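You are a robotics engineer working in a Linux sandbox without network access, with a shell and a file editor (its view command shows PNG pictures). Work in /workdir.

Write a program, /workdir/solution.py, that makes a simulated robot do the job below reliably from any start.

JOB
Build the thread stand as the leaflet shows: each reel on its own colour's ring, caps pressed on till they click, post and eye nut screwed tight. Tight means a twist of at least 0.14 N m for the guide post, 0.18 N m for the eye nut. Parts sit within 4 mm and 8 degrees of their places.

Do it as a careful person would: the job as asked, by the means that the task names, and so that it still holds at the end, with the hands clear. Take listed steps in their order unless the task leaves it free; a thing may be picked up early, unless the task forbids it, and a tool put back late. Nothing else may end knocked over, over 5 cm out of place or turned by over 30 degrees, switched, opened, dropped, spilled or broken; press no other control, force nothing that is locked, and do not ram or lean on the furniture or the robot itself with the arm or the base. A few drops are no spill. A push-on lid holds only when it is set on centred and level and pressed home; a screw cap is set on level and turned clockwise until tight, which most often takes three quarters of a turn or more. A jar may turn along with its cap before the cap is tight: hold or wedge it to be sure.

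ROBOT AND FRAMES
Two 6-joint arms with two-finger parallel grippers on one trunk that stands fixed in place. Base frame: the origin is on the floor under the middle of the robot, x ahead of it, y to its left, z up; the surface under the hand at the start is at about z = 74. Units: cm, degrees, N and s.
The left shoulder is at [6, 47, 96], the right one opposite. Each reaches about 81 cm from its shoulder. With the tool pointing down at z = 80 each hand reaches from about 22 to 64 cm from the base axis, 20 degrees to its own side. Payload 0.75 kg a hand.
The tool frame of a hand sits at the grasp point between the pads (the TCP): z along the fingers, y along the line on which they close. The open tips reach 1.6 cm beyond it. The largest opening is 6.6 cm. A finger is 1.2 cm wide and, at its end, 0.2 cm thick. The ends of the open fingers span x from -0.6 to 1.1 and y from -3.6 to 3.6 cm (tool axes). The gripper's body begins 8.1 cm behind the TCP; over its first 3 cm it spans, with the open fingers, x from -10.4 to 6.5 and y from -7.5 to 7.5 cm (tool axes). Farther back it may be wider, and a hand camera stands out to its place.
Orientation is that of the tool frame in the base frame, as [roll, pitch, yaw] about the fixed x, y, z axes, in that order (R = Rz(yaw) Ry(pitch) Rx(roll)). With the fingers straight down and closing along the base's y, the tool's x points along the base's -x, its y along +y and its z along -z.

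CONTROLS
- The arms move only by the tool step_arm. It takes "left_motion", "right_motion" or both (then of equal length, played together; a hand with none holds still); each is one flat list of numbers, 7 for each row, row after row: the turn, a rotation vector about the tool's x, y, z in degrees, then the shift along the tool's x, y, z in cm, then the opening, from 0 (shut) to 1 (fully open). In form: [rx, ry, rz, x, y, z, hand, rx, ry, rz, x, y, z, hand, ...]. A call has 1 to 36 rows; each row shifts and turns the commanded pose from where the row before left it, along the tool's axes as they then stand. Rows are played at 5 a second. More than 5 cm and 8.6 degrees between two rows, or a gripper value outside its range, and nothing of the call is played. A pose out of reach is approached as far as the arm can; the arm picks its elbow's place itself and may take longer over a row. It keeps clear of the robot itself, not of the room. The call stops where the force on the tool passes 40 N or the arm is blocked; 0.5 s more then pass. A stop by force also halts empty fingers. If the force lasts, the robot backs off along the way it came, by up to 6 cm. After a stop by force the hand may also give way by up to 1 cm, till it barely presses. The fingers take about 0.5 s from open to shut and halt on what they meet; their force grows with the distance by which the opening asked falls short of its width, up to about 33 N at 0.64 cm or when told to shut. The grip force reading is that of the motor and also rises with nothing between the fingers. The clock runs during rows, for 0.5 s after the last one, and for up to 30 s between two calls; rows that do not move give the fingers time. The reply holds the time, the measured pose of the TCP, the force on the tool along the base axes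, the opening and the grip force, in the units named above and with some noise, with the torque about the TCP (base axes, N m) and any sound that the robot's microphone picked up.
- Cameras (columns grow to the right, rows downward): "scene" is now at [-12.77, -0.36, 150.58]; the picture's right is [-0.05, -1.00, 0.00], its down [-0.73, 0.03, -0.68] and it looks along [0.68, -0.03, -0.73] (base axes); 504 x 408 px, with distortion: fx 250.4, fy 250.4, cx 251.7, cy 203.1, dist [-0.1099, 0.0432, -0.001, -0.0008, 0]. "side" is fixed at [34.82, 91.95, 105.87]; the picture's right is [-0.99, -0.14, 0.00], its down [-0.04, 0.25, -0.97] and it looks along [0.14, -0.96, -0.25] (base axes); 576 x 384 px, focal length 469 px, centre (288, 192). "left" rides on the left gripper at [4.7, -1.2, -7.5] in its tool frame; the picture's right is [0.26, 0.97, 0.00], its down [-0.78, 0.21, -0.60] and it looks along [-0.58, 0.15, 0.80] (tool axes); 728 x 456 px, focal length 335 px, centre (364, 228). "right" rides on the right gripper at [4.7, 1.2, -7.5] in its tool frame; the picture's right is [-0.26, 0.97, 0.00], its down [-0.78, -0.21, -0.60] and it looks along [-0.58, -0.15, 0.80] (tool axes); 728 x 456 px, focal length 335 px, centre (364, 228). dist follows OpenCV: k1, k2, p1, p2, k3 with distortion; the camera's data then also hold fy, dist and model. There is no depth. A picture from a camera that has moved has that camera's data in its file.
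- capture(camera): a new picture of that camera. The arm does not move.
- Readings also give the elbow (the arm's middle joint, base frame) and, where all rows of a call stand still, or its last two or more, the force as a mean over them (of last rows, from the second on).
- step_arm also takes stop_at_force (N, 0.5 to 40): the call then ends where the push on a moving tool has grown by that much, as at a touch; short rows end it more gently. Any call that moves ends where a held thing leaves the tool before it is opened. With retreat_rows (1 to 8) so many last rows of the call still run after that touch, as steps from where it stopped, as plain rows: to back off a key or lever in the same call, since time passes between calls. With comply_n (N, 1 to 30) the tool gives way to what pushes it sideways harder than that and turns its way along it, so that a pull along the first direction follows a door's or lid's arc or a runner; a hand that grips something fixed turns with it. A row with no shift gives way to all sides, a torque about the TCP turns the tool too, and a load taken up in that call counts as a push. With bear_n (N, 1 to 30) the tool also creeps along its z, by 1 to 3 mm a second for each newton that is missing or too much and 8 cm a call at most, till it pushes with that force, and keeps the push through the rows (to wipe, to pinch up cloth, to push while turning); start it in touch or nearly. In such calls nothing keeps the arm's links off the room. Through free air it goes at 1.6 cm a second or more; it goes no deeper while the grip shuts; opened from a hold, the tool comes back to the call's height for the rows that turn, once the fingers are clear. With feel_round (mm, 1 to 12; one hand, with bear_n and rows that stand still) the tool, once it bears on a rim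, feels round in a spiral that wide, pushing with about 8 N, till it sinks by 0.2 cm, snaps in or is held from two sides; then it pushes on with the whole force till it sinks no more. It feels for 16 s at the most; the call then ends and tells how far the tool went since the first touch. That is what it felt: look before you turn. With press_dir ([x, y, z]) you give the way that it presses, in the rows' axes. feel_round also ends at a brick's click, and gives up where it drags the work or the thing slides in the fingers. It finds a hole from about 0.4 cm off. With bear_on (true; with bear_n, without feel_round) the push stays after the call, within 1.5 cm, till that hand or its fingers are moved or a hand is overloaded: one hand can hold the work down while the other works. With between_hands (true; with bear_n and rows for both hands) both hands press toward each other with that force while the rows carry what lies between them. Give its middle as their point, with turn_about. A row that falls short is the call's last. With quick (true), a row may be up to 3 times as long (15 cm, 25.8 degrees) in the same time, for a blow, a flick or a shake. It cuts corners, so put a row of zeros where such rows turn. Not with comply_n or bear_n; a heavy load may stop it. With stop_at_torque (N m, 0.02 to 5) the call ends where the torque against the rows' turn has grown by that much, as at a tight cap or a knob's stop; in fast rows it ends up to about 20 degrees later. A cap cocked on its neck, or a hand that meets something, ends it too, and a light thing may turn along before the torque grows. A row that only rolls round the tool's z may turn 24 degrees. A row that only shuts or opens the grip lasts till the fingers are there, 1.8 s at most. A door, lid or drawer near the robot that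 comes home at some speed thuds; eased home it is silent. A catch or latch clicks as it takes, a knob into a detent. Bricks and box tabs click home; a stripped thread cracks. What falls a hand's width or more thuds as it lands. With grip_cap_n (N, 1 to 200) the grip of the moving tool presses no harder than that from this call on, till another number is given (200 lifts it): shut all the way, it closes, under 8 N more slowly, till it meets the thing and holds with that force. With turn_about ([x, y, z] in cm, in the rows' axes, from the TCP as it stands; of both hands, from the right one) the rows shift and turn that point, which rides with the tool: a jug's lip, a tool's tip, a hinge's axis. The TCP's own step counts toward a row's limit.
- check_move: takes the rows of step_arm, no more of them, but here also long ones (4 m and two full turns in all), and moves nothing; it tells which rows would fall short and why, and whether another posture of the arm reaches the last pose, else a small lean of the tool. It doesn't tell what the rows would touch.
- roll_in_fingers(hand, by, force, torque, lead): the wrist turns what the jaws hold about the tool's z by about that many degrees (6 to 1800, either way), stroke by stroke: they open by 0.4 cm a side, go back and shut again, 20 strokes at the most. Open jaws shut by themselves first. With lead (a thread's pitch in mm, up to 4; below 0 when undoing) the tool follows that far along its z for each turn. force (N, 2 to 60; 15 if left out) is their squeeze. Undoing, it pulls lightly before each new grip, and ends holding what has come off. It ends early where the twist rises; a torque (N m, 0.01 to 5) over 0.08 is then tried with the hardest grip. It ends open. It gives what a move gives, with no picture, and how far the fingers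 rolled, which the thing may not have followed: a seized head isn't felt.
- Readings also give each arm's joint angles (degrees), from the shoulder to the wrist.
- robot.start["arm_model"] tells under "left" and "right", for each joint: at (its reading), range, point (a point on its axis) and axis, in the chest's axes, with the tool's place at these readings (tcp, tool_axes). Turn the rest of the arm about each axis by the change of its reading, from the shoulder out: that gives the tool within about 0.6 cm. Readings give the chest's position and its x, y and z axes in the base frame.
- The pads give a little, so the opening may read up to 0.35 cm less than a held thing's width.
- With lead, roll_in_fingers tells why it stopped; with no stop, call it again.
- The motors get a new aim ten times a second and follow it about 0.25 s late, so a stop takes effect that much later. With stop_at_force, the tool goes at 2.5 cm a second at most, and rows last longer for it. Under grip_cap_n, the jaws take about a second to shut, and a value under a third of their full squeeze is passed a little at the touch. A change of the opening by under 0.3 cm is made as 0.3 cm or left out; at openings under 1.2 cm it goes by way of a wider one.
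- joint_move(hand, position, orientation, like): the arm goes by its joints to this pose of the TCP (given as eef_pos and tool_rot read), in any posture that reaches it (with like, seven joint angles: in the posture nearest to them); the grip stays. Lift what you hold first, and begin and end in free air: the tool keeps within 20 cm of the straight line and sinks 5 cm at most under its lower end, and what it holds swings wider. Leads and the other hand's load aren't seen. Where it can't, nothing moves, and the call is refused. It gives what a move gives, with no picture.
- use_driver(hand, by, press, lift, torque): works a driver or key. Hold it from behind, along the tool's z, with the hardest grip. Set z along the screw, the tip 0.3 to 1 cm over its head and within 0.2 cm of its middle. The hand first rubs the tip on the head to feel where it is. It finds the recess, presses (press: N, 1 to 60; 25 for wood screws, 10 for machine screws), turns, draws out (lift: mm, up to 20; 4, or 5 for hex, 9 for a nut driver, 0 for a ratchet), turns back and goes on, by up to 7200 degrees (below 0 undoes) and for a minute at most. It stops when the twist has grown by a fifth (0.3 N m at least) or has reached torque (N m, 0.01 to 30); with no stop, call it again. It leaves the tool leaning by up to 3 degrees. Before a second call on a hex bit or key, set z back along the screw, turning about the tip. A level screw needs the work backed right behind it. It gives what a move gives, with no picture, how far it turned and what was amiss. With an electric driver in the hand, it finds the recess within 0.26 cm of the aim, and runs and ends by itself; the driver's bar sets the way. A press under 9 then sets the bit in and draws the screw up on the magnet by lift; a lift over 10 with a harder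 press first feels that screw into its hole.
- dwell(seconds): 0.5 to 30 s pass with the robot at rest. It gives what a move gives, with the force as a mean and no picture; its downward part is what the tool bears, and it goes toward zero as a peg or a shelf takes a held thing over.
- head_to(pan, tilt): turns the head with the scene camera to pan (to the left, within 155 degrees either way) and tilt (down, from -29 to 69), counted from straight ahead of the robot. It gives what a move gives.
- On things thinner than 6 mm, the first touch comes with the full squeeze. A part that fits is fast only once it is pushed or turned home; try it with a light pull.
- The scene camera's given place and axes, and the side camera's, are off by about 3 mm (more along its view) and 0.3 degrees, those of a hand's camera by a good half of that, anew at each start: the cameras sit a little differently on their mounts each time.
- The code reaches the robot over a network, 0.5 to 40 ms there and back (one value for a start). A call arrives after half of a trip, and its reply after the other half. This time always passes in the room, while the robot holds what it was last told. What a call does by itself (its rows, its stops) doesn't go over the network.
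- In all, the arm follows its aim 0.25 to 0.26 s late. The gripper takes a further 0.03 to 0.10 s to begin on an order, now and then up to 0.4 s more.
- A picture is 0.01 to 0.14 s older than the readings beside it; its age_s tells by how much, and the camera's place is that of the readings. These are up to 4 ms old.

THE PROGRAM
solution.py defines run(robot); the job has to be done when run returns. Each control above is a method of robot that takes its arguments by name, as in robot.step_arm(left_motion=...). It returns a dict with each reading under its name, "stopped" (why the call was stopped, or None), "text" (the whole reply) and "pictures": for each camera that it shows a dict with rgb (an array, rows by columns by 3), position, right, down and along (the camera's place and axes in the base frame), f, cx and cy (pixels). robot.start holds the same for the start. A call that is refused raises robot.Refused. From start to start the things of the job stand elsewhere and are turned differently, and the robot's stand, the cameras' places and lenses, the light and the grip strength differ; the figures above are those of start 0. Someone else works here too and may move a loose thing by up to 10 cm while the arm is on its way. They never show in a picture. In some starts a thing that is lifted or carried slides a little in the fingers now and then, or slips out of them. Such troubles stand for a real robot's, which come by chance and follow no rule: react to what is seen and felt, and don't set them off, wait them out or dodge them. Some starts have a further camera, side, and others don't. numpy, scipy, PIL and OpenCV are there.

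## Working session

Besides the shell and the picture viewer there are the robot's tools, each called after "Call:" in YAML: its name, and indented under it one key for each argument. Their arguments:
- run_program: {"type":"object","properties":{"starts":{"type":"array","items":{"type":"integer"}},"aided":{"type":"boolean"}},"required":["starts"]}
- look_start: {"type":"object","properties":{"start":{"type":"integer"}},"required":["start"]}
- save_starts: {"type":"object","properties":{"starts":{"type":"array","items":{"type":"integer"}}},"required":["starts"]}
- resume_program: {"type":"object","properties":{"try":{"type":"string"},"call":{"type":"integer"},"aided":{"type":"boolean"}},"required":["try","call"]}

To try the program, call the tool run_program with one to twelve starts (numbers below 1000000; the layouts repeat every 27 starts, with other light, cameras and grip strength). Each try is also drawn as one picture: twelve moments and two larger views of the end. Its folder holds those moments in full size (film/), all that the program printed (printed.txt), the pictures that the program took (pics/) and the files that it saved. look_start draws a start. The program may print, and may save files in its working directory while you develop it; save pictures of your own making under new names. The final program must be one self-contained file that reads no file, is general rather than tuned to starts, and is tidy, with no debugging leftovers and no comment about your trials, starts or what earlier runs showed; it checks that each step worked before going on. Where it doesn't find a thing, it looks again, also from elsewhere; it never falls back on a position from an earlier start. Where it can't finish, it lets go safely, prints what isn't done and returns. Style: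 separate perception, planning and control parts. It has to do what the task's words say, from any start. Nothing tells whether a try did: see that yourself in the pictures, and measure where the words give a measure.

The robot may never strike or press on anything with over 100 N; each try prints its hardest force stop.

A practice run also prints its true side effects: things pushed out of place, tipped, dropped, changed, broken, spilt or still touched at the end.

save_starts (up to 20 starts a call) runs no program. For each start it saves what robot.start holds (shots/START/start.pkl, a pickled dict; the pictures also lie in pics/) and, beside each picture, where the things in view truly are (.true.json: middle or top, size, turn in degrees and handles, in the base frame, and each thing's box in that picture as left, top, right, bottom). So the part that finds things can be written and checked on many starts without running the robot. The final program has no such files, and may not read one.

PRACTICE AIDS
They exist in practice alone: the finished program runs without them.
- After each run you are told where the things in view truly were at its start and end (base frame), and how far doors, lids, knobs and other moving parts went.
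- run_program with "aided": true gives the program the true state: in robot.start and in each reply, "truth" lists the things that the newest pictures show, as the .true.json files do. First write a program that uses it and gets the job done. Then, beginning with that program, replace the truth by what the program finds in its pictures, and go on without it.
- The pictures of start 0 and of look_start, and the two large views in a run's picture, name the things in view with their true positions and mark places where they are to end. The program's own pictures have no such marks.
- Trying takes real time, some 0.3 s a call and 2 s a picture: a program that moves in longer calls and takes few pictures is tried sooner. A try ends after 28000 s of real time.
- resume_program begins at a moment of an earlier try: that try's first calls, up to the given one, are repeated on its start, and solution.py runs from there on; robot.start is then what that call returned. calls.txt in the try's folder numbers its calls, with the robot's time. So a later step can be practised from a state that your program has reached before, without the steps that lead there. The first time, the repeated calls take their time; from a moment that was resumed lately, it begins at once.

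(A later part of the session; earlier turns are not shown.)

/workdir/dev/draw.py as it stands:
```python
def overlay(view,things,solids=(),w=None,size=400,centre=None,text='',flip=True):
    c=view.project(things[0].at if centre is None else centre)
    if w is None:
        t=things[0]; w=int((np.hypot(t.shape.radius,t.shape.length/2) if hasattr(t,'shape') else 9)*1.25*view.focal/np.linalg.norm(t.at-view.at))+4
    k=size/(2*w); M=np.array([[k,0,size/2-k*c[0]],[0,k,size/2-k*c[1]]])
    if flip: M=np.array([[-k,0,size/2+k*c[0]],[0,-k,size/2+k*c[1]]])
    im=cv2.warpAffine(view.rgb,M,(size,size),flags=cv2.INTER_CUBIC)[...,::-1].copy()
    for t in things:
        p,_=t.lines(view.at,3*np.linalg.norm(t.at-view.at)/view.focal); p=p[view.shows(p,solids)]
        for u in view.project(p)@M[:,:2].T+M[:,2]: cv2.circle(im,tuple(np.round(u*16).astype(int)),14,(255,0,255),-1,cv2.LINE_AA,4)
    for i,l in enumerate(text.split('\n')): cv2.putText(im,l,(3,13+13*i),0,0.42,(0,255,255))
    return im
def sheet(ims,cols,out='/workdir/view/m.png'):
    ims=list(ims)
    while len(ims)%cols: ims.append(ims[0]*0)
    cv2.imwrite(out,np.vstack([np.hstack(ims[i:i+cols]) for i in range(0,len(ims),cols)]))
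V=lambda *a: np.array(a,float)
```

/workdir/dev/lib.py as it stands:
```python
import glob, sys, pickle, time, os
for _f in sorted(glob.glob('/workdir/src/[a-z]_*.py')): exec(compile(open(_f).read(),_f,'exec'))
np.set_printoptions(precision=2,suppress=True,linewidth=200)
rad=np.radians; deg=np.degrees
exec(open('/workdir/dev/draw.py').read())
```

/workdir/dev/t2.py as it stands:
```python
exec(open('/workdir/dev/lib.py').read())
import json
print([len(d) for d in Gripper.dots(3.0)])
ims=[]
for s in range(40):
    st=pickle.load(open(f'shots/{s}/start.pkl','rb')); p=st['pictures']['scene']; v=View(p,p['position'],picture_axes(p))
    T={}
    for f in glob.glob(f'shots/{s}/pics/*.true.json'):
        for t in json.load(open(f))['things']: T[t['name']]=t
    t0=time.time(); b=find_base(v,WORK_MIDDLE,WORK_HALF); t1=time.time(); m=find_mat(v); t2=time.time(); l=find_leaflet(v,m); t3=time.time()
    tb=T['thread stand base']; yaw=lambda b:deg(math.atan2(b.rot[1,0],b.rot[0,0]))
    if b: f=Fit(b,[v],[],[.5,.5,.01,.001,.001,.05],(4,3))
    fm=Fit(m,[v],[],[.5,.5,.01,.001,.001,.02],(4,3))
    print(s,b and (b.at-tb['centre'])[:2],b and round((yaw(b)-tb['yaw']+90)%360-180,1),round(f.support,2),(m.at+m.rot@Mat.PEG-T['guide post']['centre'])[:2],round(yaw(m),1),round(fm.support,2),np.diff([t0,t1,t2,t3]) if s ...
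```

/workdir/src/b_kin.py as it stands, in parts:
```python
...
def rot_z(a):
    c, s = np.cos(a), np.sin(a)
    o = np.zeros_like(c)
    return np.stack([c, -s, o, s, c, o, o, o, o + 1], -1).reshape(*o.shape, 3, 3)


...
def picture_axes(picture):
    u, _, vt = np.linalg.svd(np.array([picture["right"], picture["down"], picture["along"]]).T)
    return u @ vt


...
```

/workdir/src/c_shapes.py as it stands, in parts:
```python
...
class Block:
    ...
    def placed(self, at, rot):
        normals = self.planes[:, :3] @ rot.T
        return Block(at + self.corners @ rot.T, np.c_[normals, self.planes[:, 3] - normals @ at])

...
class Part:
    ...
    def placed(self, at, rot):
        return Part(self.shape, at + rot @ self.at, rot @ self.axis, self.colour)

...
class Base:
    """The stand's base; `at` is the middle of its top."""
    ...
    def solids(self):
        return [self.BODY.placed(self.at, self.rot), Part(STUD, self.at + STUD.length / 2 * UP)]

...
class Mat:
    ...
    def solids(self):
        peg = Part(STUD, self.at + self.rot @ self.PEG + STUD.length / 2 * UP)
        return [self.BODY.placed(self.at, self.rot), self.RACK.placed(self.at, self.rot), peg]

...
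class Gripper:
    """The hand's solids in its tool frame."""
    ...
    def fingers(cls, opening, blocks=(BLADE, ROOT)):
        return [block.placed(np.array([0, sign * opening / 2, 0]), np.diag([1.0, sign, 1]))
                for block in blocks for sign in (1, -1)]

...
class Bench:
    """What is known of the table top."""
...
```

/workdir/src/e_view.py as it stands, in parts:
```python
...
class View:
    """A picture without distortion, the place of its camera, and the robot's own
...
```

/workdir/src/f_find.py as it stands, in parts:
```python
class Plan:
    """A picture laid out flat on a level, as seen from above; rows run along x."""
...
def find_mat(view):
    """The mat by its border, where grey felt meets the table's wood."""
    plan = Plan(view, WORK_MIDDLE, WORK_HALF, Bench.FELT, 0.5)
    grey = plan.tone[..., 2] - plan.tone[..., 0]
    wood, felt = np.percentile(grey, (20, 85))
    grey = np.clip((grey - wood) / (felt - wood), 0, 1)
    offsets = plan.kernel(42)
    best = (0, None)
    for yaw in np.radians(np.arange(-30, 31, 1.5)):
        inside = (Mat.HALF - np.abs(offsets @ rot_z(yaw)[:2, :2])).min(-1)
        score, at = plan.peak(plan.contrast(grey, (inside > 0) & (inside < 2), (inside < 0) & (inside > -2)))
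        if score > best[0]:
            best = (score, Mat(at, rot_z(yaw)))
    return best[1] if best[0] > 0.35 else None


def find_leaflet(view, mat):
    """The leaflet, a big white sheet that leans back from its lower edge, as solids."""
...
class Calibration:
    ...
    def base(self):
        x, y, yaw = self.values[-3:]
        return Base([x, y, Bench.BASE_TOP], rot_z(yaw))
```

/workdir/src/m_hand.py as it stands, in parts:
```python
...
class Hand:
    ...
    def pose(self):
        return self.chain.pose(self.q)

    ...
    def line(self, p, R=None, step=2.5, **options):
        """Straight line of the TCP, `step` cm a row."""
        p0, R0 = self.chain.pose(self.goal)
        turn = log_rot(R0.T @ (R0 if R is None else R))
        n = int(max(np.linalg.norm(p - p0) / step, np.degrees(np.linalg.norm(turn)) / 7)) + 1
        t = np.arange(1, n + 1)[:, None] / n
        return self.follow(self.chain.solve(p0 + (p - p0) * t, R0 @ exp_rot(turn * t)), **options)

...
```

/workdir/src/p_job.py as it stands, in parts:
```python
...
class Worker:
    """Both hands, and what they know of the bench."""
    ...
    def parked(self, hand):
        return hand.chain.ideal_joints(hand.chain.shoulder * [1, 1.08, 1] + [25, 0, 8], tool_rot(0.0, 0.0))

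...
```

Call:
run_program:
  starts: [1,9,16]
  aided: true

```text
start 1: the program ran to its end; ended at 167 s after 81 calls; force stops 0; side effects: none; picture: runs/010_start1/film.png
truly, at the start (base frame, cm): thread stand base middle [48.1, -6.3, 77.2], turned -175.0 degrees; spindle middle [51.5, 21.5, 79.4], turned -90.0 degrees; teal silk reel middle [36.6, -24.5, 76.5], turned 1.0 degrees; spindle middle [51.5, 16.5, 79.4], turned -90.0 degrees; silver silk reel middle [45.5, 15.5, 76.5], turned 1.0 degrees; spindle middle [51.5, 11.5, 79.4], turned -90.0 degrees; blue silk reel middle [33.6, 35.3, 75.4], turned -86.0 degrees; spindle middle [51.5, 6.5, 79.4], turned -90.0 degrees; green silk reel middle [66.9, -30.9, 75.4], turned -147.0 degrees; tension disc middle [57.3, -24.2, 75.5], turned 177.0 degrees; reel cap middle [42.5, 8.3, 75.7], turned -78.0 degrees; reel cap middle [49.0, 30.8, 74.6], turned -51.0 degrees; reel cap middle [47.1, -24.7, 75.7], turned -64.0 degrees; reel cap middle [53.6, -38.0, 75.7], turned 57.0 degrees; guide post middle [51.5, -21.5, 82.7], turned -90.0 degrees; eye nut middle [46.7, -41.1, 76.4], turned 22.0 degrees
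truly, at the end (base frame, cm): thread stand base middle [48.1, -6.3, 77.2], turned -175.0 degrees; spindle middle [51.5, 21.5, 79.4], turned -90.0 degrees; teal silk reel middle [36.6, -24.5, 76.5], turned 1.0 degrees; spindle middle [51.5, 16.5, 79.4], turned -90.0 degrees; silver silk reel middle [45.5, 15.5, 76.5], turned 1.0 degrees; spindle middle [51.5, 11.5, 79.4], turned -90.0 degrees; blue silk reel middle [33.6, 35.3, 75.4], turned -86.0 degrees; spindle middle [51.5, 6.5, 79.4], turned -90.0 degrees; green silk reel middle [66.9, -30.9, 75.4], turned -147.0 degrees; tension disc middle [57.3, -24.2, 75.5], turned 177.0 degrees; reel cap middle [42.5, 8.3, 75.7], turned -78.0 degrees; reel cap middle [49.0, 30.8, 74.6], turned -51.0 degrees; reel cap middle [47.1, -24.7, 75.7], turned -64.0 degrees; reel cap middle [53.6, -38.0, 75.7], turned 57.0 degrees; guide post middle [51.5, -21.5, 82.7], turned -90.0 degrees; eye nut middle [46.7, -41.1, 76.4], turned 22.0 degrees
[89, 87, 91, 93, 91, 92, 95, 94, 94, 93, 95, 93, 93, 93, 93, 95, 94, 96] 0.21 167.0

start 9: the program ran to its end; ended at 155 s after 82 calls; force stops 0; side effects: none; picture: runs/010_start9/film.png
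truly, at the start (base frame, cm): thread stand base middle [54.2, -4.0, 77.2], turned 96.0 degrees; spindle middle [56.5, 21.5, 79.4], turned -90.0 degrees; teal silk reel middle [65.8, -35.5, 76.0], turned 0.0 degrees; spindle middle [56.5, 16.5, 79.4], turned -90.0 degrees; silver silk reel middle [37.5, -6.4, 76.5], turned 4.0 degrees; spindle middle [56.5, 11.5, 79.4], turned -90.0 degrees; blue silk reel middle [59.0, 32.9, 75.4], turned -101.0 degrees; spindle middle [56.5, 6.5, 79.4], turned -90.0 degrees; green silk reel middle [65.1, -41.1, 76.2], turned 0.0 degrees; tension disc middle [61.6, -24.0, 75.5], turned 155.0 degrees; reel cap middle [63.0, 21.1, 75.7], turned -168.0 degrees; reel cap middle [40.4, 32.0, 74.6], turned -176.0 degrees; reel cap middle [42.1, -45.8, 74.6], turned -112.0 degrees; reel cap middle [49.2, -41.5, 75.7], turned 150.0 degrees; guide post middle [56.5, -21.5, 82.7], turned -90.0 degrees; eye nut middle [54.6, -40.1, 76.4], turned 158.0 degrees
truly, at the end (base frame, cm): thread stand base middle [54.2, -4.0, 77.2], turned 96.0 degrees; spindle middle [56.5, 21.5, 79.4], turned -90.0 degrees; teal silk reel middle [65.8, -35.5, 76.0], turned 0.0 degrees; spindle middle [56.5, 16.5, 79.4], turned -90.0 degrees; silver silk reel middle [37.5, -6.4, 76.5], turned 4.0 degrees; spindle middle [56.5, 11.5, 79.4], turned -90.0 degrees; blue silk reel middle [59.0, 32.9, 75.4], turned -101.0 degrees; spindle middle [56.5, 6.5, 79.4], turned -90.0 degrees; green silk reel middle [65.1, -41.1, 76.2], turned 0.0 degrees; tension disc middle [61.6, -24.0, 75.5], turned 155.0 degrees; reel cap middle [63.0, 21.1, 75.7], turned -168.0 degrees; reel cap middle [40.4, 32.0, 74.6], turned -176.0 degrees; reel cap middle [42.1, -45.8,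 74.6], turned -112.0 degrees; reel cap middle [49.2, -41.5, 75.7], turned 150.0 degrees; guide post middle [56.5, -21.5, 82.7], turned -90.0 degrees; eye nut middle [54.6, -40.1, 76.4], turned 158.0 degrees
[92, 94, 94, 97, 94, 97, 97, 95, 95, 96, 97, 97, 90, 96, 97, 97, 96, 91] 0.13 155.0

start 16: the program ran to its end; ended at 163 s after 80 calls; force stops 0; side effects: none; picture: runs/010_start16/film.png
truly, at the start (base frame, cm): thread stand base middle [33.5, 13.9, 77.2], turned -88.0 degrees; spindle middle [51.5, 21.5, 79.4], turned -90.0 degrees; teal silk reel middle [46.2, -17.8, 76.5], turned 159.0 degrees; spindle middle [51.5, 16.5, 79.4], turned -90.0 degrees; silver silk reel middle [45.3, 11.5, 76.5], turned 160.0 degrees; spindle middle [51.5, 11.5, 79.4], turned -90.0 degrees; blue silk reel middle [51.2, 30.8, 75.4], turned 23.0 degrees; spindle middle [51.5, 6.5, 79.4], turned -90.0 degrees; green silk reel middle [66.1, -43.2, 75.4], turned 145.0 degrees; tension disc middle [56.9, -19.0, 75.5], turned -114.0 degrees; reel cap middle [32.6, -14.3, 75.7], turned 180.0 degrees; reel cap middle [35.1, 32.8, 74.6], turned -9.0 degrees; reel cap middle [39.3, -31.6, 75.7], turned 18.0 degrees; reel cap middle [46.8, -46.3, 74.6], turned -156.0 degrees; guide post middle [51.5, -21.5, 82.7], turned -90.0 degrees; eye nut middle [42.5, -38.9, 76.4], turned 115.0 degrees
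truly, at the end (base frame, cm): thread stand base middle [33.5, 13.9, 77.2], turned -88.0 degrees; spindle middle [51.5, 21.5, 79.4], turned -90.0 degrees; teal silk reel middle [46.2, -17.8, 76.5], turned 159.0 degrees; spindle middle [51.5, 16.5, 79.4], turned -90.0 degrees; silver silk reel middle [45.3, 11.5, 76.5], turned 160.0 degrees; spindle middle [51.5, 11.5, 79.4], turned -90.0 degrees; blue silk reel middle [51.2, 30.8, 75.4], turned 23.0 degrees; spindle middle [51.5, 6.5, 79.4], turned -90.0 degrees; green silk reel middle [66.1, -43.2, 75.4], turned 145.0 degrees; tension disc middle [56.9, -19.0, 75.5], turned -114.0 degrees; reel cap middle [32.6, -14.3, 75.7], turned 180.0 degrees; reel cap middle [35.1, 32.8, 74.6], turned -9.0 degrees; reel cap middle [39.3, -31.6, 75.7], turned 18.0 degrees; reel cap middle [46.8, -46.3, 74.6], turned -156.0 degrees; guide post middle [51.5, -21.5, 82.7], turned -90.0 degrees; eye nut middle [42.5, -38.9, 76.4], turned 115.0 degrees
[97, 97, 96, 96, 97, 96, 91, 96, 95, 95, 97, 96, 94, 94, 95, 96, 96, 97] 0.29 162.7
```

```bash
cd /workdir; python3 - <<'E'
s=open('/workdir/src/f_find.py').read()
s=s.replace("""    wood, felt = np.percentile(grey, (20, 85))
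    grey = np.clip((grey - wood) / (felt - wood), 0, 1)
""","""    grey = np.clip((grey - np.percentile(grey, 25)) / 0.3, 0, 1)
""")
s=s.replace("""    return best[1] if best[0] > 0.35 else None""","""    return best[1] if best[0] > 0.25 else None""")
open('/workdir/src/f_find.py','w').write(s)
E
python3 dev/t2.py | cut -d']' -f2- | awk '{printf "%s | ", $0} NR%4==0{print ""}'
```

```text
 |  0.1 0.57 [0.61 0.23] -0.1 0.41 [0.16 0.18 0.01] |  -0.0 0.6 [ 0.53 -0.72] -0.1 0.38  |  -0.5 0.69 [0.66 0.7 ] -0.2 0.39  | 
 0.2 0.72 [ 0.75 -0.78] 0.2 0.37  |  0.0 0.72 [ 1.45 -0.69] -0.2 0.45  |  -0.4 0.7 [1.21 0.48] -0.5 0.44  |  -0.1 0.61 [1.4  0.93] -0.2 0.47  | 
 0.2 0.66 [ 0.95 -0.61] 0.1 0.39  |  -0.3 0.69 [ 1.16 -1.37] -0.1 0.41  |  0.2 0.71 [1.06 1.3 ] -0.1 0.41  |  0.4 0.6 [ 0.87 -1.14] 0.0 0.39  | 
 -0.4 0.56 [1.09 0.85] -0.1 0.4  |  0.1 0.75 [1.4  0.14] -0.0 0.44  |  0.0 0.74 [0.96 0.89] -0.2 0.38  |  0.1 0.67 [1.17 0.63] 0.1 0.46  | 
 0.3 0.78 [ 0.84 -1.38] 0.3 0.43  |  0.4 0.76 [1.11 0.63] -0.0 0.42  |  0.2 0.76 [1.01 0.44] 0.2 0.44  |  0.3 0.53 [0.76 0.59] 0.1 0.25  | 
 0.1 0.66 [ 0.9  -1.02] 0.1 0.43  |  0.3 0.78 [1.1  1.01] 0.0 0.43  |  -0.1 0.71 [0.15 1.35] -1.1 0.25  |  0.2 0.59 [0.49 0.14] 0.0 0.4  | 
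 0.2 0.69 [ 1.26 -1.26] 0.0 0.36  |  -0.8 0.78 [1.43 0.96] -0.4 0.43  |  0.6 0.56 [0.64 1.08] 0.1 0.39  |  0.3 0.6 [ 1.53 -0.25] 0.2 0.41  | 
 0.1 0.63 [1.   0.97] 0.2 0.4  |  -0.1 0.73 [1.14 0.77] -0.1 0.35  |  0.3 0.65 [1.56 1.25] 0.4 0.42  |  0.4 0.67 [1.96 0.32] 0.4 0.36  | 
 0.2 0.71 [ 1.69 -1.59] 0.2 0.44  |  -0.5 0.77 [1.23 0.01] 0.1 0.38  |  -0.1 0.76 [ 0.65 -1.26] -0.4 0.39  |  -0.1 0.78 [ 0.76 -1.15] -0.2 0.44  | 
 0.1 0.73 [1.25 0.66] -0.1 0.44  |  0.5 0.77 [ 1.18 -0.84] 0.1 0.47  |  0.5 0.71 [1.35 0.58] -0.3 0.45  |  -0.1 0.63 [1.09 0.68] -0.2 0.45  | 
 -0.0 0.71 [0.57 1.5 ] -0.1 0.41  | 
```

Call:
run_program:
  starts: [118,123,129,125,133,121,128,113,127]
  aided: true

```text
start 118: the program ran to its end; ended at 163 s after 80 calls; force stops 0; side effects: none; picture: runs/011_start118/film.png
truly, at the start (base frame, cm): thread stand base middle [53.5, 2.0, 77.2], turned -173.0 degrees; spindle middle [56.5, 31.5, 79.4], turned -90.0 degrees; teal silk reel middle [38.6, -13.9, 76.5], turned -2.0 degrees; spindle middle [56.5, 26.5, 79.4], turned -90.0 degrees; silver silk reel middle [41.9, 16.5, 76.5], turned -1.0 degrees; spindle middle [56.5, 21.5, 79.4], turned -90.0 degrees; blue silk reel middle [48.8, 34.0, 76.5], turned -2.0 degrees; spindle middle [56.5, 16.5, 79.4], turned -90.0 degrees; green silk reel middle [48.9, -10.8, 76.5], turned -1.0 degrees; tension disc middle [61.2, -23.6, 75.5], turned -83.0 degrees; reel cap middle [62.6, 33.2, 75.7], turned -126.0 degrees; reel cap middle [55.0, 41.2, 74.6], turned 128.0 degrees; reel cap middle [54.9, -19.5, 75.7], turned -49.0 degrees; reel cap middle [47.5, -28.8, 75.7], turned 75.0 degrees; guide post middle [56.5, -11.5, 82.7], turned -90.0 degrees; eye nut middle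 [55.0, -32.8, 75.7], turned -77.0 degrees
truly, at the end (base frame, cm): thread stand base middle [53.5, 2.0, 77.2], turned -173.0 degrees; spindle middle [56.5, 31.5, 79.4], turned -90.0 degrees; teal silk reel middle [38.6, -13.9, 76.5], turned -2.0 degrees; spindle middle [56.5, 26.5, 79.4], turned -90.0 degrees; silver silk reel middle [41.9, 16.5, 76.5], turned -1.0 degrees; spindle middle [56.5, 21.5, 79.4], turned -90.0 degrees; blue silk reel middle [48.8, 34.0, 76.5], turned -2.0 degrees; spindle middle [56.5, 16.5, 79.4], turned -90.0 degrees; green silk reel middle [48.9, -10.8, 76.5], turned -1.0 degrees; tension disc middle [61.2, -23.6, 75.5], turned -83.0 degrees; reel cap middle [62.6, 33.2, 75.7], turned -126.0 degrees; reel cap middle [55.0, 41.2, 74.6], turned 128.0 degrees; reel cap middle [54.9, -19.5, 75.7], turned -49.0 degrees; reel cap middle [47.5, -28.8, 75.7], turned 75.0 degrees; guide post middle [56.5, -11.5, 82.7], turned -90.0 degrees; eye nut middle [55.0, -32.8, 75.7], turned -77.0 degrees
[90, 94, 92, 93, 96, 95, 95, 95, 93, 95, 95, 94, 96, 97, 97, 97, 95, 88] 0.2 163.2

start 123: the program ran to its end; ended at 162 s after 82 calls; force stops 0; side effects: none; picture: runs/011_start123/film.png
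truly, at the start (base frame, cm): thread stand base middle [50.0, -2.0, 77.2], turned -114.0 degrees; spindle middle [51.5, 26.5, 79.4], turned -90.0 degrees; teal silk reel middle [33.0, -12.5, 76.5], turned -1.0 degrees; spindle middle [51.5, 21.5, 79.4], turned -90.0 degrees; silver silk reel middle [47.5, 11.2, 76.5], turned -1.0 degrees; spindle middle [51.5, 16.5, 79.4], turned -90.0 degrees; blue silk reel middle [46.4, 35.7, 75.4], turned -168.0 degrees; spindle middle [51.5, 11.5, 79.4], turned -90.0 degrees; green silk reel middle [56.7, -34.1, 76.5], turned -1.0 degrees; tension disc middle [50.8, -25.4, 75.5], turned 78.0 degrees; reel cap middle [55.4, 36.1, 74.6], turned -165.0 degrees; reel cap middle [37.4, 30.7, 75.7], turned 169.0 degrees; reel cap middle [32.1, -3.3, 75.7], turned 88.0 degrees; reel cap middle [42.2, -33.3, 75.7], turned 93.0 degrees; guide post middle [51.5, -16.5, 82.7], turned -90.0 degrees; eye nut middle [48.8, -34.0, 76.4], turned 71.0 degrees
truly, at the end (base frame, cm): thread stand base middle [50.0, -2.0, 77.2], turned -114.0 degrees; spindle middle [51.5, 26.5, 79.4], turned -90.0 degrees; teal silk reel middle [33.0, -12.5, 76.5], turned -1.0 degrees; spindle middle [51.5, 21.5, 79.4], turned -90.0 degrees; silver silk reel middle [47.5, 11.2, 76.5], turned -1.0 degrees; spindle middle [51.5, 16.5, 79.4], turned -90.0 degrees; blue silk reel middle [46.4, 35.7, 75.4], turned -168.0 degrees; spindle middle [51.5, 11.5, 79.4], turned -90.0 degrees; green silk reel middle [56.7, -34.1, 76.5], turned -1.0 degrees; tension disc middle [50.8, -25.4, 75.5], turned 78.0 degrees; reel cap middle [55.4, 36.1, 74.6], turned -165.0 degrees; reel cap middle [37.4, 30.7, 75.7], turned 169.0 degrees; reel cap middle [32.1, -3.3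, 75.7], turned 88.0 degrees; reel cap middle [42.2, -33.3, 75.7], turned 93.0 degrees; guide post middle [51.5, -16.5, 82.7], turned -90.0 degrees; eye nut middle [48.8, -34.0, 76.4], turned 71.0 degrees
[92, 95, 94, 94, 94, 92, 96, 93, 94, 94, 96, 94, 96, 95, 97, 93, 95, 92] 0.17 161.7

start 129: the program ran to its end; ended at 160 s after 82 calls; force stops 0; side effects: none; picture: runs/011_start129/film.png
truly, at the start (base frame, cm): thread stand base middle [47.7, -7.0, 77.2], turned -90.0 degrees; spindle middle [51.6, 22.1, 79.4], turned -90.0 degrees; teal silk reel middle [34.5, -20.7, 76.5], turned -2.0 degrees; spindle middle [51.6, 17.1, 79.4], turned -90.0 degrees; silver silk reel middle [39.7, 11.6, 76.5], turned -2.0 degrees; spindle middle [51.6, 12.1, 79.4], turned -90.0 degrees; blue silk reel middle [50.3, 34.3, 75.4], turned -70.0 degrees; spindle middle [51.6, 7.1, 79.4], turned -90.0 degrees; green silk reel middle [39.9, -33.2, 76.5], turned -2.0 degrees; tension disc middle [57.2, -18.3, 75.5], turned -156.0 degrees; reel cap middle [31.7, 25.6, 75.7], turned -96.0 degrees; reel cap middle [44.1, 28.5, 75.2], turned -64.0 degrees; reel cap middle [25.9, -26.4, 74.6], turned -47.0 degrees; reel cap middle [54.6, -40.9, 75.7], turned -168.0 degrees; guide post middle [51.7, -20.9, 82.7], turned -90.0 degrees; eye nut middle [45.5, -38.4, 76.4], turned 88.0 degrees
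truly, at the end (base frame, cm): thread stand base middle [47.7, -7.0, 77.2], turned -90.0 degrees; spindle middle [51.6, 22.1, 79.4], turned -90.0 degrees; teal silk reel middle [34.5, -20.7, 76.5], turned -2.0 degrees; spindle middle [51.6, 17.1, 79.4], turned -90.0 degrees; silver silk reel middle [39.7, 11.6, 76.5], turned -2.0 degrees; spindle middle [51.6, 12.1, 79.4], turned -90.0 degrees; blue silk reel middle [50.3, 34.3, 75.4], turned -70.0 degrees; spindle middle [51.6, 7.1, 79.4], turned -90.0 degrees; green silk reel middle [39.9, -33.2, 76.5], turned -2.0 degrees; tension disc middle [57.2, -18.3, 75.5], turned -156.0 degrees; reel cap middle [31.7, 25.6, 75.7], turned -96.0 degrees; reel cap middle [44.1, 28.5, 75.2], turned -64.0 degrees; reel cap middle [25.9, -26.4, 74.6], turned -47.0 degrees; reel cap middle [54.6, -40.9, 75.7], turned -168.0 degrees; guide post middle [51.7, -20.9, 82.7], turned -90.0 degrees; eye nut middle [45.5, -38.4, 76.4], turned 88.0 degrees
[81, 80, 82, 91, 85, 93, 82, 95, 94, 85, 85, 91, 93, 88, 94, 88, 95, 94] 0.17 160.0

start 125: the program ran to its end; ended at 167 s after 80 calls; force stops 0; side effects: none; picture: runs/011_start125/film.png
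truly, at the start (base frame, cm): thread stand base middle [46.0, 3.8, 77.2], turned -176.0 degrees; spindle middle [51.5, 31.5, 79.4], turned -90.0 degrees; teal silk reel middle [33.2, -26.0, 76.5], turned 7.0 degrees; spindle middle [51.5, 26.5, 79.4], turned -90.0 degrees; silver silk reel middle [31.9, 5.6, 76.5], turned 27.0 degrees; spindle middle [51.5, 21.5, 79.4], turned -90.0 degrees; blue silk reel middle [37.5, 31.7, 76.5], turned 7.0 degrees; spindle middle [51.5, 16.5, 79.4], turned -90.0 degrees; green silk reel middle [32.5, -2.1, 76.5], turned 7.0 degrees; tension disc middle [53.8, -23.3, 75.5], turned -33.0 degrees; reel cap middle [41.9, 22.0, 75.7], turned -100.0 degrees; reel cap middle [51.9, 38.2, 75.2], turned -31.0 degrees; reel cap middle [47.0, -9.9, 75.7], turned -84.0 degrees; reel cap middle [50.4, -36.6, 74.6], turned -10.0 degrees; guide post middle [51.5, -11.5, 82.7], turned -90.0 degrees; eye nut middle [44.6, -35.1, 75.6], turned -57.0 degrees
truly, at the end (base frame, cm): thread stand base middle [46.0, 3.8, 77.2], turned -176.0 degrees; spindle middle [51.5, 31.5, 79.4], turned -90.0 degrees; teal silk reel middle [33.2, -26.0, 76.5], turned 7.0 degrees; spindle middle [51.5, 26.5, 79.4], turned -90.0 degrees; silver silk reel middle [31.9, 5.6, 76.5], turned 27.0 degrees; spindle middle [51.5, 21.5, 79.4], turned -90.0 degrees; blue silk reel middle [37.5, 31.7, 76.5], turned 7.0 degrees; spindle middle [51.5, 16.5, 79.4], turned -90.0 degrees; green silk reel middle [32.5, -2.1, 76.5], turned 7.0 degrees; tension disc middle [53.8, -23.3, 75.5], turned -33.0 degrees; reel cap middle [41.9, 22.0, 75.7], turned -100.0 degrees; reel cap middle [51.9, 38.2, 75.2], turned -31.0 degrees; reel cap middle [47.0, -9.9, 75.7], turned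 -84.0 degrees; reel cap middle [50.4, -36.6, 74.6], turned -10.0 degrees; guide post middle [51.5, -11.5, 82.7], turned -90.0 degrees; eye nut middle [44.6, -35.1, 75.6], turned -57.0 degrees
[94, 93, 96, 96, 94, 94, 94, 96, 95, 92, 93, 95, 96, 93, 92, 93, 93, 96] 0.17 166.9

start 133: the program ran to its end; ended at 166 s after 81 calls; force stops 0; side effects: none; picture: runs/011_start133/film.png
truly, at the start (base frame, cm): thread stand base middle [54.5, 0.3, 77.2], turned 96.0 degrees; spindle middle [56.5, 31.5, 79.4], turned -90.0 degrees; teal silk reel middle [51.2, -22.4, 76.5], turned -5.0 degrees; spindle middle [56.5, 26.5, 79.4], turned -90.0 degrees; silver silk reel middle [34.9, 2.5, 76.5], turned 178.0 degrees; spindle middle [56.5, 21.5, 79.4], turned -90.0 degrees; blue silk reel middle [50.9, 33.9, 76.5], turned -5.0 degrees; spindle middle [56.5, 16.5, 79.4], turned -90.0 degrees; green silk reel middle [63.6, -28.4, 76.5], turned 2.0 degrees; tension disc middle [63.1, -18.0, 75.5], turned 114.0 degrees; reel cap middle [36.3, -11.2, 75.7], turned -121.0 degrees; reel cap middle [43.6, 42.2, 74.6], turned -177.0 degrees; reel cap middle [35.7, -30.2, 75.7], turned -22.0 degrees; reel cap middle [48.7, -36.8, 74.6], turned -46.0 degrees; guide post middle [56.5, -11.5, 82.7], turned -90.0 degrees; eye nut middle [59.2, -33.6, 75.5], turned -100.0 degrees
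truly, at the end (base frame, cm): thread stand base middle [54.5, 0.3, 77.2], turned 96.0 degrees; spindle middle [56.5, 31.5, 79.4], turned -90.0 degrees; teal silk reel middle [51.2, -22.4, 76.5], turned -5.0 degrees; spindle middle [56.5, 26.5, 79.4], turned -90.0 degrees; silver silk reel middle [34.9, 2.5, 76.5], turned 178.0 degrees; spindle middle [56.5, 21.5, 79.4], turned -90.0 degrees; blue silk reel middle [50.9, 33.9, 76.5], turned -5.0 degrees; spindle middle [56.5, 16.5, 79.4], turned -90.0 degrees; green silk reel middle [63.6, -28.4, 76.5], turned 2.0 degrees; tension disc middle [63.1, -18.0, 75.5], turned 114.0 degrees; reel cap middle [36.3, -11.2, 75.7], turned -121.0 degrees; reel cap middle [43.6, 42.2, 74.6], turned -177.0 degrees; reel cap middle [35.7, -30.2, 75.7], turned -22.0 degrees; reel cap middle [48.7, -36.8, 74.6], turned -46.0 degrees; guide post middle [56.5, -11.5, 82.7], turned -90.0 degrees; eye nut middle [59.2, -33.6, 75.5], turned -100.0 degrees
[84, 86, 87, 87, 93, 92, 87, 95, 94, 94, 96, 89, 95, 92, 97, 96, 96, 96] 0.14 166.1

start 121: the program ran to its end; ended at 153 s after 79 calls; force stops 0; side effects: none; picture: runs/011_start121/film.png
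truly, at the start (base frame, cm): thread stand base middle [47.5, -2.5, 77.2], turned -90.0 degrees; spindle middle [51.5, 26.5, 79.4], turned -90.0 degrees; teal silk reel middle [31.2, 4.8, 76.5], turned -180.0 degrees; spindle middle [51.5, 21.5, 79.4], turned -90.0 degrees; silver silk reel middle [30.1, 24.5, 76.5], turned 168.0 degrees; spindle middle [51.5, 16.5, 79.4], turned -90.0 degrees; blue silk reel middle [45.8, 35.0, 75.7], turned 74.0 degrees; spindle middle [51.5, 11.5, 79.4], turned -90.0 degrees; green silk reel middle [39.8, -15.7, 76.5], turned -1.0 degrees; tension disc middle [57.4, -16.7, 75.5], turned -115.0 degrees; reel cap middle [30.4, 32.0, 75.7], turned 143.0 degrees; reel cap middle [52.1, 33.6, 75.1], turned 95.0 degrees; reel cap middle [31.0, -8.4, 75.7], turned 127.0 degrees; reel cap middle [46.7, -31.9, 75.7], turned 42.0 degrees; guide post middle [51.5, -16.5, 82.7], turned -90.0 degrees; eye nut middle [53.4, -35.2, 76.4], turned -16.0 degrees
truly, at the end (base frame, cm): thread stand base middle [47.5, -2.5, 77.2], turned -90.0 degrees; spindle middle [51.5, 26.5, 79.4], turned -90.0 degrees; teal silk reel middle [31.2, 4.8, 76.5], turned -180.0 degrees; spindle middle [51.5, 21.5, 79.4], turned -90.0 degrees; silver silk reel middle [30.1, 24.5, 76.5], turned 168.0 degrees; spindle middle [51.5, 16.5, 79.4], turned -90.0 degrees; blue silk reel middle [45.8, 35.0, 75.7], turned 74.0 degrees; spindle middle [51.5, 11.5, 79.4], turned -90.0 degrees; green silk reel middle [39.8, -15.7, 76.5], turned -1.0 degrees; tension disc middle [57.4, -16.7, 75.5], turned -115.0 degrees; reel cap middle [30.4, 32.0, 75.7], turned 143.0 degrees; reel cap middle [52.1, 33.6, 75.1], turned 95.0 degrees; reel cap middle [31.0, -8.4,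 75.7], turned 127.0 degrees; reel cap middle [46.7, -31.9, 75.7], turned 42.0 degrees; guide post middle [51.5, -16.5, 82.7], turned -90.0 degrees; eye nut middle [53.4, -35.2, 76.4], turned -16.0 degrees
[94, 95, 91, 88, 96, 96, 95, 91, 96, 90, 92, 95, 96, 93, 89, 95, 90, 89] 0.22 153.1

start 128: the program ran to its end; ended at 166 s after 80 calls; force stops 0; side effects: none; picture: runs/011_start128/film.png
truly, at the start (base frame, cm): thread stand base middle [48.1, 3.4, 77.2], turned -17.0 degrees; spindle middle [51.5, 31.5, 79.4], turned -90.0 degrees; teal silk reel middle [31.2, -8.9, 76.5], turned -161.0 degrees; spindle middle [51.5, 26.5, 79.4], turned -90.0 degrees; silver silk reel middle [41.7, 18.7, 76.5], turned 3.0 degrees; spindle middle [51.5, 21.5, 79.4], turned -90.0 degrees; blue silk reel middle [37.7, 38.6, 76.1], turned 87.0 degrees; spindle middle [51.5, 16.5, 79.4], turned -90.0 degrees; green silk reel middle [45.1, -11.6, 76.5], turned 3.0 degrees; tension disc middle [54.4, -19.3, 75.5], turned 50.0 degrees; reel cap middle [35.9, 17.8, 75.7], turned -78.0 degrees; reel cap middle [37.2, 32.5, 75.7], turned 163.0 degrees; reel cap middle [60.2, -26.9, 75.2], turned 20.0 degrees; reel cap middle [44.2, -29.4, 75.7], turned 120.0 degrees; guide post middle [51.5, -11.5, 82.7], turned -90.0 degrees; eye nut middle [51.6, -40.8, 75.3], turned 95.0 degrees
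truly, at the end (base frame, cm): thread stand base middle [48.1, 3.4, 77.2], turned -17.0 degrees; spindle middle [51.5, 31.5, 79.4], turned -90.0 degrees; teal silk reel middle [31.2, -8.9, 76.5], turned -161.0 degrees; spindle middle [51.5, 26.5, 79.4], turned -90.0 degrees; silver silk reel middle [41.7, 18.7, 76.5], turned 3.0 degrees; spindle middle [51.5, 21.5, 79.4], turned -90.0 degrees; blue silk reel middle [37.7, 38.6, 76.1], turned 87.0 degrees; spindle middle [51.5, 16.5, 79.4], turned -90.0 degrees; green silk reel middle [45.1, -11.6, 76.5], turned 3.0 degrees; tension disc middle [54.4, -19.3, 75.5], turned 50.0 degrees; reel cap middle [35.9, 17.8, 75.7], turned -78.0 degrees; reel cap middle [37.2, 32.5, 75.7], turned 163.0 degrees; reel cap middle [44.2, -29.4, 75.7], turned 120.0 degrees; guide post middle [51.5, -11.5, 82.7], turned -90.0 degrees; eye nut middle [51.6, -40.8, 75.3], turned 95.0 degrees
[94, 95, 93, 93, 96, 93, 96, 95, 92, 90, 91, 94, 95, 94, 90, 94, 96, 95] 0.19 165.7

start 113: the program ran to its end; ended at 159 s after 81 calls; force stops 0; side effects: none; picture: runs/011_start113/film.png
truly, at the start (base frame, cm): thread stand base middle [47.5, 2.5, 77.2], turned -90.0 degrees; spindle middle [51.5, 31.5, 79.4], turned -90.0 degrees; teal silk reel middle [40.4, -8.2, 76.5], turned -1.0 degrees; spindle middle [51.5, 26.5, 79.4], turned -90.0 degrees; silver silk reel middle [33.4, -7.3, 76.5], turned -1.0 degrees; spindle middle [51.5, 21.5, 79.4], turned -90.0 degrees; blue silk reel middle [35.8, 28.9, 76.5], turned -1.0 degrees; spindle middle [51.5, 16.5, 79.4], turned -90.0 degrees; green silk reel middle [31.3, -27.1, 76.5], turned -158.0 degrees; tension disc middle [58.7, -25.2, 75.5], turned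 -19.0 degrees; reel cap middle [32.5, 2.8, 75.7], turned 34.0 degrees; reel cap middle [45.2, 39.7, 74.6], turned 95.0 degrees; reel cap middle [34.2, 12.7, 75.7], turned -100.0 degrees; reel cap middle [50.9, -28.9, 75.7], turned -173.0 degrees; guide post middle [51.5, -11.5, 82.7], turned -90.0 degrees; eye nut middle [46.1, -34.4, 75.0], turned -54.0 degrees
truly, at the end (base frame, cm): thread stand base middle [47.5, 2.5, 77.2], turned -90.0 degrees; spindle middle [51.5, 31.5, 79.4], turned -90.0 degrees; teal silk reel middle [40.4, -8.2, 76.5], turned -1.0 degrees; spindle middle [51.5, 26.5, 79.4], turned -90.0 degrees; silver silk reel middle [33.4, -7.3, 76.5], turned -1.0 degrees; spindle middle [51.5, 21.5, 79.4], turned -90.0 degrees; blue silk reel middle [35.8, 28.9, 76.5], turned -1.0 degrees; spindle middle [51.5, 16.5, 79.4], turned -90.0 degrees; green silk reel middle [31.3, -27.1, 76.5], turned -158.0 degrees; tension disc middle [58.7, -25.2, 75.5], turned -19.0 degrees; reel cap middle [32.5, 2.8, 75.7], turned 34.0 degrees; reel cap middle [45.2, 39.7, 74.6], turned 95.0 degrees; reel cap middle [34.2, 12.7, 75.7], turned -100.0 degrees; reel cap middle [50.9, -28.9, 75.7], turned -173.0 degrees; guide post middle [51.5, -11.5, 82.7], turned -90.0 degrees; eye nut middle [46.1, -34.4, 75.0], turned -54.0 degrees
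[93, 94, 93, 96, 96, 92, 96, 95, 92, 95, 96, 94, 96, 94, 96, 96, 91, 90] 0.21 158.9

start 127: the program ran to its end; ended at 157 s after 81 calls; force stops 0; side effects: none; picture: runs/011_start127/film.png
truly, at the start (base frame, cm): thread stand base middle [52.5, 2.5, 77.2], turned -90.0 degrees; spindle middle [56.5, 31.5, 79.4], turned -90.0 degrees; teal silk reel middle [35.5, -10.9, 76.5], turned -158.0 degrees; spindle middle [56.5, 26.5, 79.4], turned -90.0 degrees; silver silk reel middle [50.6, 18.2, 76.5], turned -3.0 degrees; spindle middle [56.5, 21.5, 79.4], turned -90.0 degrees; blue silk reel middle [49.9, 41.9, 75.4], turned -25.0 degrees; spindle middle [56.5, 16.5, 79.4], turned -90.0 degrees; green silk reel middle [33.4, -23.8, 76.1], turned 180.0 degrees; tension disc middle [63.1, -17.0, 75.5], turned 84.0 degrees; reel cap middle [43.7, 15.0, 75.7], turned 119.0 degrees; reel cap middle [47.2, 35.1, 75.7], turned 90.0 degrees; reel cap middle [50.6, -11.3, 75.7], turned 172.0 degrees; reel cap middle [59.0, -25.0, 75.7], turned 51.0 degrees; guide post middle [56.5, -11.5, 82.7], turned -90.0 degrees; eye nut middle [46.7, -28.9, 76.4], turned 55.0 degrees
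truly, at the end (base frame, cm): thread stand base middle [52.5, 2.5, 77.2], turned -90.0 degrees; spindle middle [56.5, 31.5, 79.4], turned -90.0 degrees; teal silk reel middle [35.5, -10.9, 76.5], turned -158.0 degrees; spindle middle [56.5, 26.5, 79.4], turned -90.0 degrees; silver silk reel middle [50.6, 18.2, 76.5], turned -3.0 degrees; spindle middle [56.5, 21.5, 79.4], turned -90.0 degrees; blue silk reel middle [49.9, 41.9, 75.4], turned -25.0 degrees; spindle middle [56.5, 16.5, 79.4], turned -90.0 degrees; green silk reel middle [33.4, -23.8, 76.1], turned 180.0 degrees; tension disc middle [63.1, -17.0, 75.5], turned 84.0 degrees; reel cap middle [43.7, 15.0, 75.7], turned 119.0 degrees; reel cap middle [47.2, 35.1, 75.7], turned 90.0 degrees; reel cap middle [50.6, -11.3, 75.7], turned 172.0 degrees; reel cap middle [59.0, -25.0, 75.7], turned 51.0 degrees; guide post middle [56.5, -11.5, 82.7], turned -90.0 degrees; eye nut middle [46.7, -28.9, 76.4], turned 55.0 degrees
[91, 94, 93, 94, 93, 96, 94, 96, 94, 86, 92, 86, 89, 92, 93, 96, 91, 95] 0.3 156.9
```

```bash
cd /workdir; cat > dev/data.py <<'E'
exec(open('/workdir/dev/lib.py').read())
from PIL import Image
RUNS=sorted(glob.glob('/workdir/runs/*/survey.pkl'))
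class Fake:
    def __init__(s,start): s.start=start
def load(f):
    D=pickle.load(open(f,'rb')); d=os.path.dirname(f); w=Worker(Fake(D['start']))
    for h,e in zip(w.hands,D['values'][:34].reshape(2,17)): h.chain.error=e; h.q=w.parked(h)
    H={h.side:h for h in w.hands}; VS=[]
    for v in D['views']:
        p=dict(v['pic']); p['rgb']=np.array(Image.open(f"{d}/pics/{v['n']:03d}_{v['side']}.png").convert('RGB'))
        if v['side']=='scene': x=View(p,p['position'],picture_axes(p),[s for h in w.hands for s in h.solids()])
        else: c=H[v['side']].chain; x=View(p,*c.eye(v['q']),[f.placed(*c.pose(v['q'])) for f in Gripper.fingers(v['width'])])
        x.tag=v['tag']; x.side=v['side']; x.n=v['n']; VS.append(x)
    x,y,a=D['values'][-3:]; base=Base([x,y,Bench.BASE_TOP],rot_z(a)); T=D['truth']
    tb=[t for t in T if t['name']=='thread stand base'][0]; da=(a-rad(tb['yaw']+90)+np.pi)%(2*np.pi)-np.pi
    for t in T: t['at']=np.r_[base.at[:2],0]+rot_z(da)@(np.array(t['centre'])-np.r_[tb['centre'][:2],0])
    w.name=d.split('start')[-1]; w.truth=T; w.views=VS; w.base0=base; w.D=D
    return w
KIND={'teal silk reel':'teal','silver silk reel':'silver','blue silk reel':'blue','green silk reel':'green','tension disc':'disc','reel cap':'cap','eye nut':'nut'}
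E
cat > dev/t3.py <<'E'
exec(open('/workdir/dev/data.py').read())
ims=[]; S={}
for f in RUNS:
    w=load(f); v=w.views[0]; P=Plan(v,WORK_MIDDLE,WORK_HALF,75.1,0.26); m=find_mat(v); l=find_leaflet(v,m)
    im=(np.exp(P.tone)-8).clip(0,255).astype(np.uint8)[::-1,::-1,::-1].copy()
    px=lambda p:(int((62-p[1])/0.26),int((86-p[0])/0.26))
    if l: cv2.line(im,px(l[0].corners[0]),px(l[0].corners[1]),(255,0,255))
    cv2.putText(im,w.name,(3,14),0,0.5,(0,255,255)); ims.append(im)
sheet(ims,3)
E
python3 dev/t3.py
```

```text
Traceback (most recent call last):
  File "/workdir/dev/t3.py", line 4, in <module>
    w=load(f); v=w.views[0]; P=Plan(v,WORK_MIDDLE,WORK_HALF,75.1,0.26); m=find_mat(v); l=find_leaflet(v,m)
  File "<string>", line 11, in load
FileNotFoundError: [Errno 2] No such file or directory: '/workdir/runs/010_start1/pics/004_scene.png'
```

```bash
cd /workdir; ls runs/010_start1/pics | grep png | tr '\n' ' '; head -8 runs/010_start1/calls.txt | cut -c1-100; python3 -c "
import pickle; D=pickle.load(open('runs/010_start1/survey.pkl','rb')); print([(v['n'],v['side']) for v in D['views']])"
```

```text
000_left.png 000_right.png 000_scene.png 000_side.png 005_scene.png 009_left.png 011_left.png 014_left.png 016_left.png 019_left.png 021_left.png 024_left.png 027_left.png 032_left.png 034_left.png 036_left.png 039_left.png 041_left.png 044_left.png 046_left.png 049_left.png 053_right.png 056_right.png 058_right.png 061_right.png 063_right.png 067_right.png 070_right.png 072_right.png 075_right.png 077_right.png 079_right.png 082_right.png 084_right.png 086_right.png 088_right.png 091_right.png 093_right.png 096_right.png 098_right.png 101_scene.png 1 5.4 s step_arm
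2 8.7 s step_arm
3 9.8 s head_to
4 9.8 s capture
5 11.2 s dwell
6 16.3 s step_arm
7 16.3 s capture
8 18.7 s step_arm
[(4, 'scene'), (7, 'left'), (9, 'left'), (11, 'left'), (13, 'left'), (15, 'left'), (17, 'left'), (19, 'left'), (21, 'left'), (24, 'left'), (26, 'left'), (28, 'left'), (30, 'left'), (32, 'left'), (34, 'left'), (36, 'left'), (38, 'left'), (41, 'right'), (43, 'right'), (45, 'right'), (47, 'right'), (49, 'right'), (52, 'right'), (54, 'right'), (56, 'right'), (58, 'right'), (60, 'right'), (62, 'right'), (64, 'right'), (66, 'right'), (68, 'right'), (70, 'right'), (72, 'right'), (74, 'right'), (76, 'right'), (78, 'right'), (80, 'scene')]
```

```bash
cd /workdir; python3 - <<'E'
s=open('dev/data.py').read()
s=s.replace("""    for v in D['views']:
        p=dict(v['pic']); p['rgb']=np.array(Image.open(f"{d}/pics/{v['n']:03d}_{v['side']}.png").convert('RGB'))""","""    for v,png in zip(D['views'],[x for x in sorted(glob.glob(d+'/pics/*.png')) if '/000_' not in x]):
        p=dict(v['pic']); p['rgb']=np.array(Image.open(png).convert('RGB'))""")
open('dev/data.py','w').write(s)
E
python3 dev/t3.py
```

```text
(no output)
```

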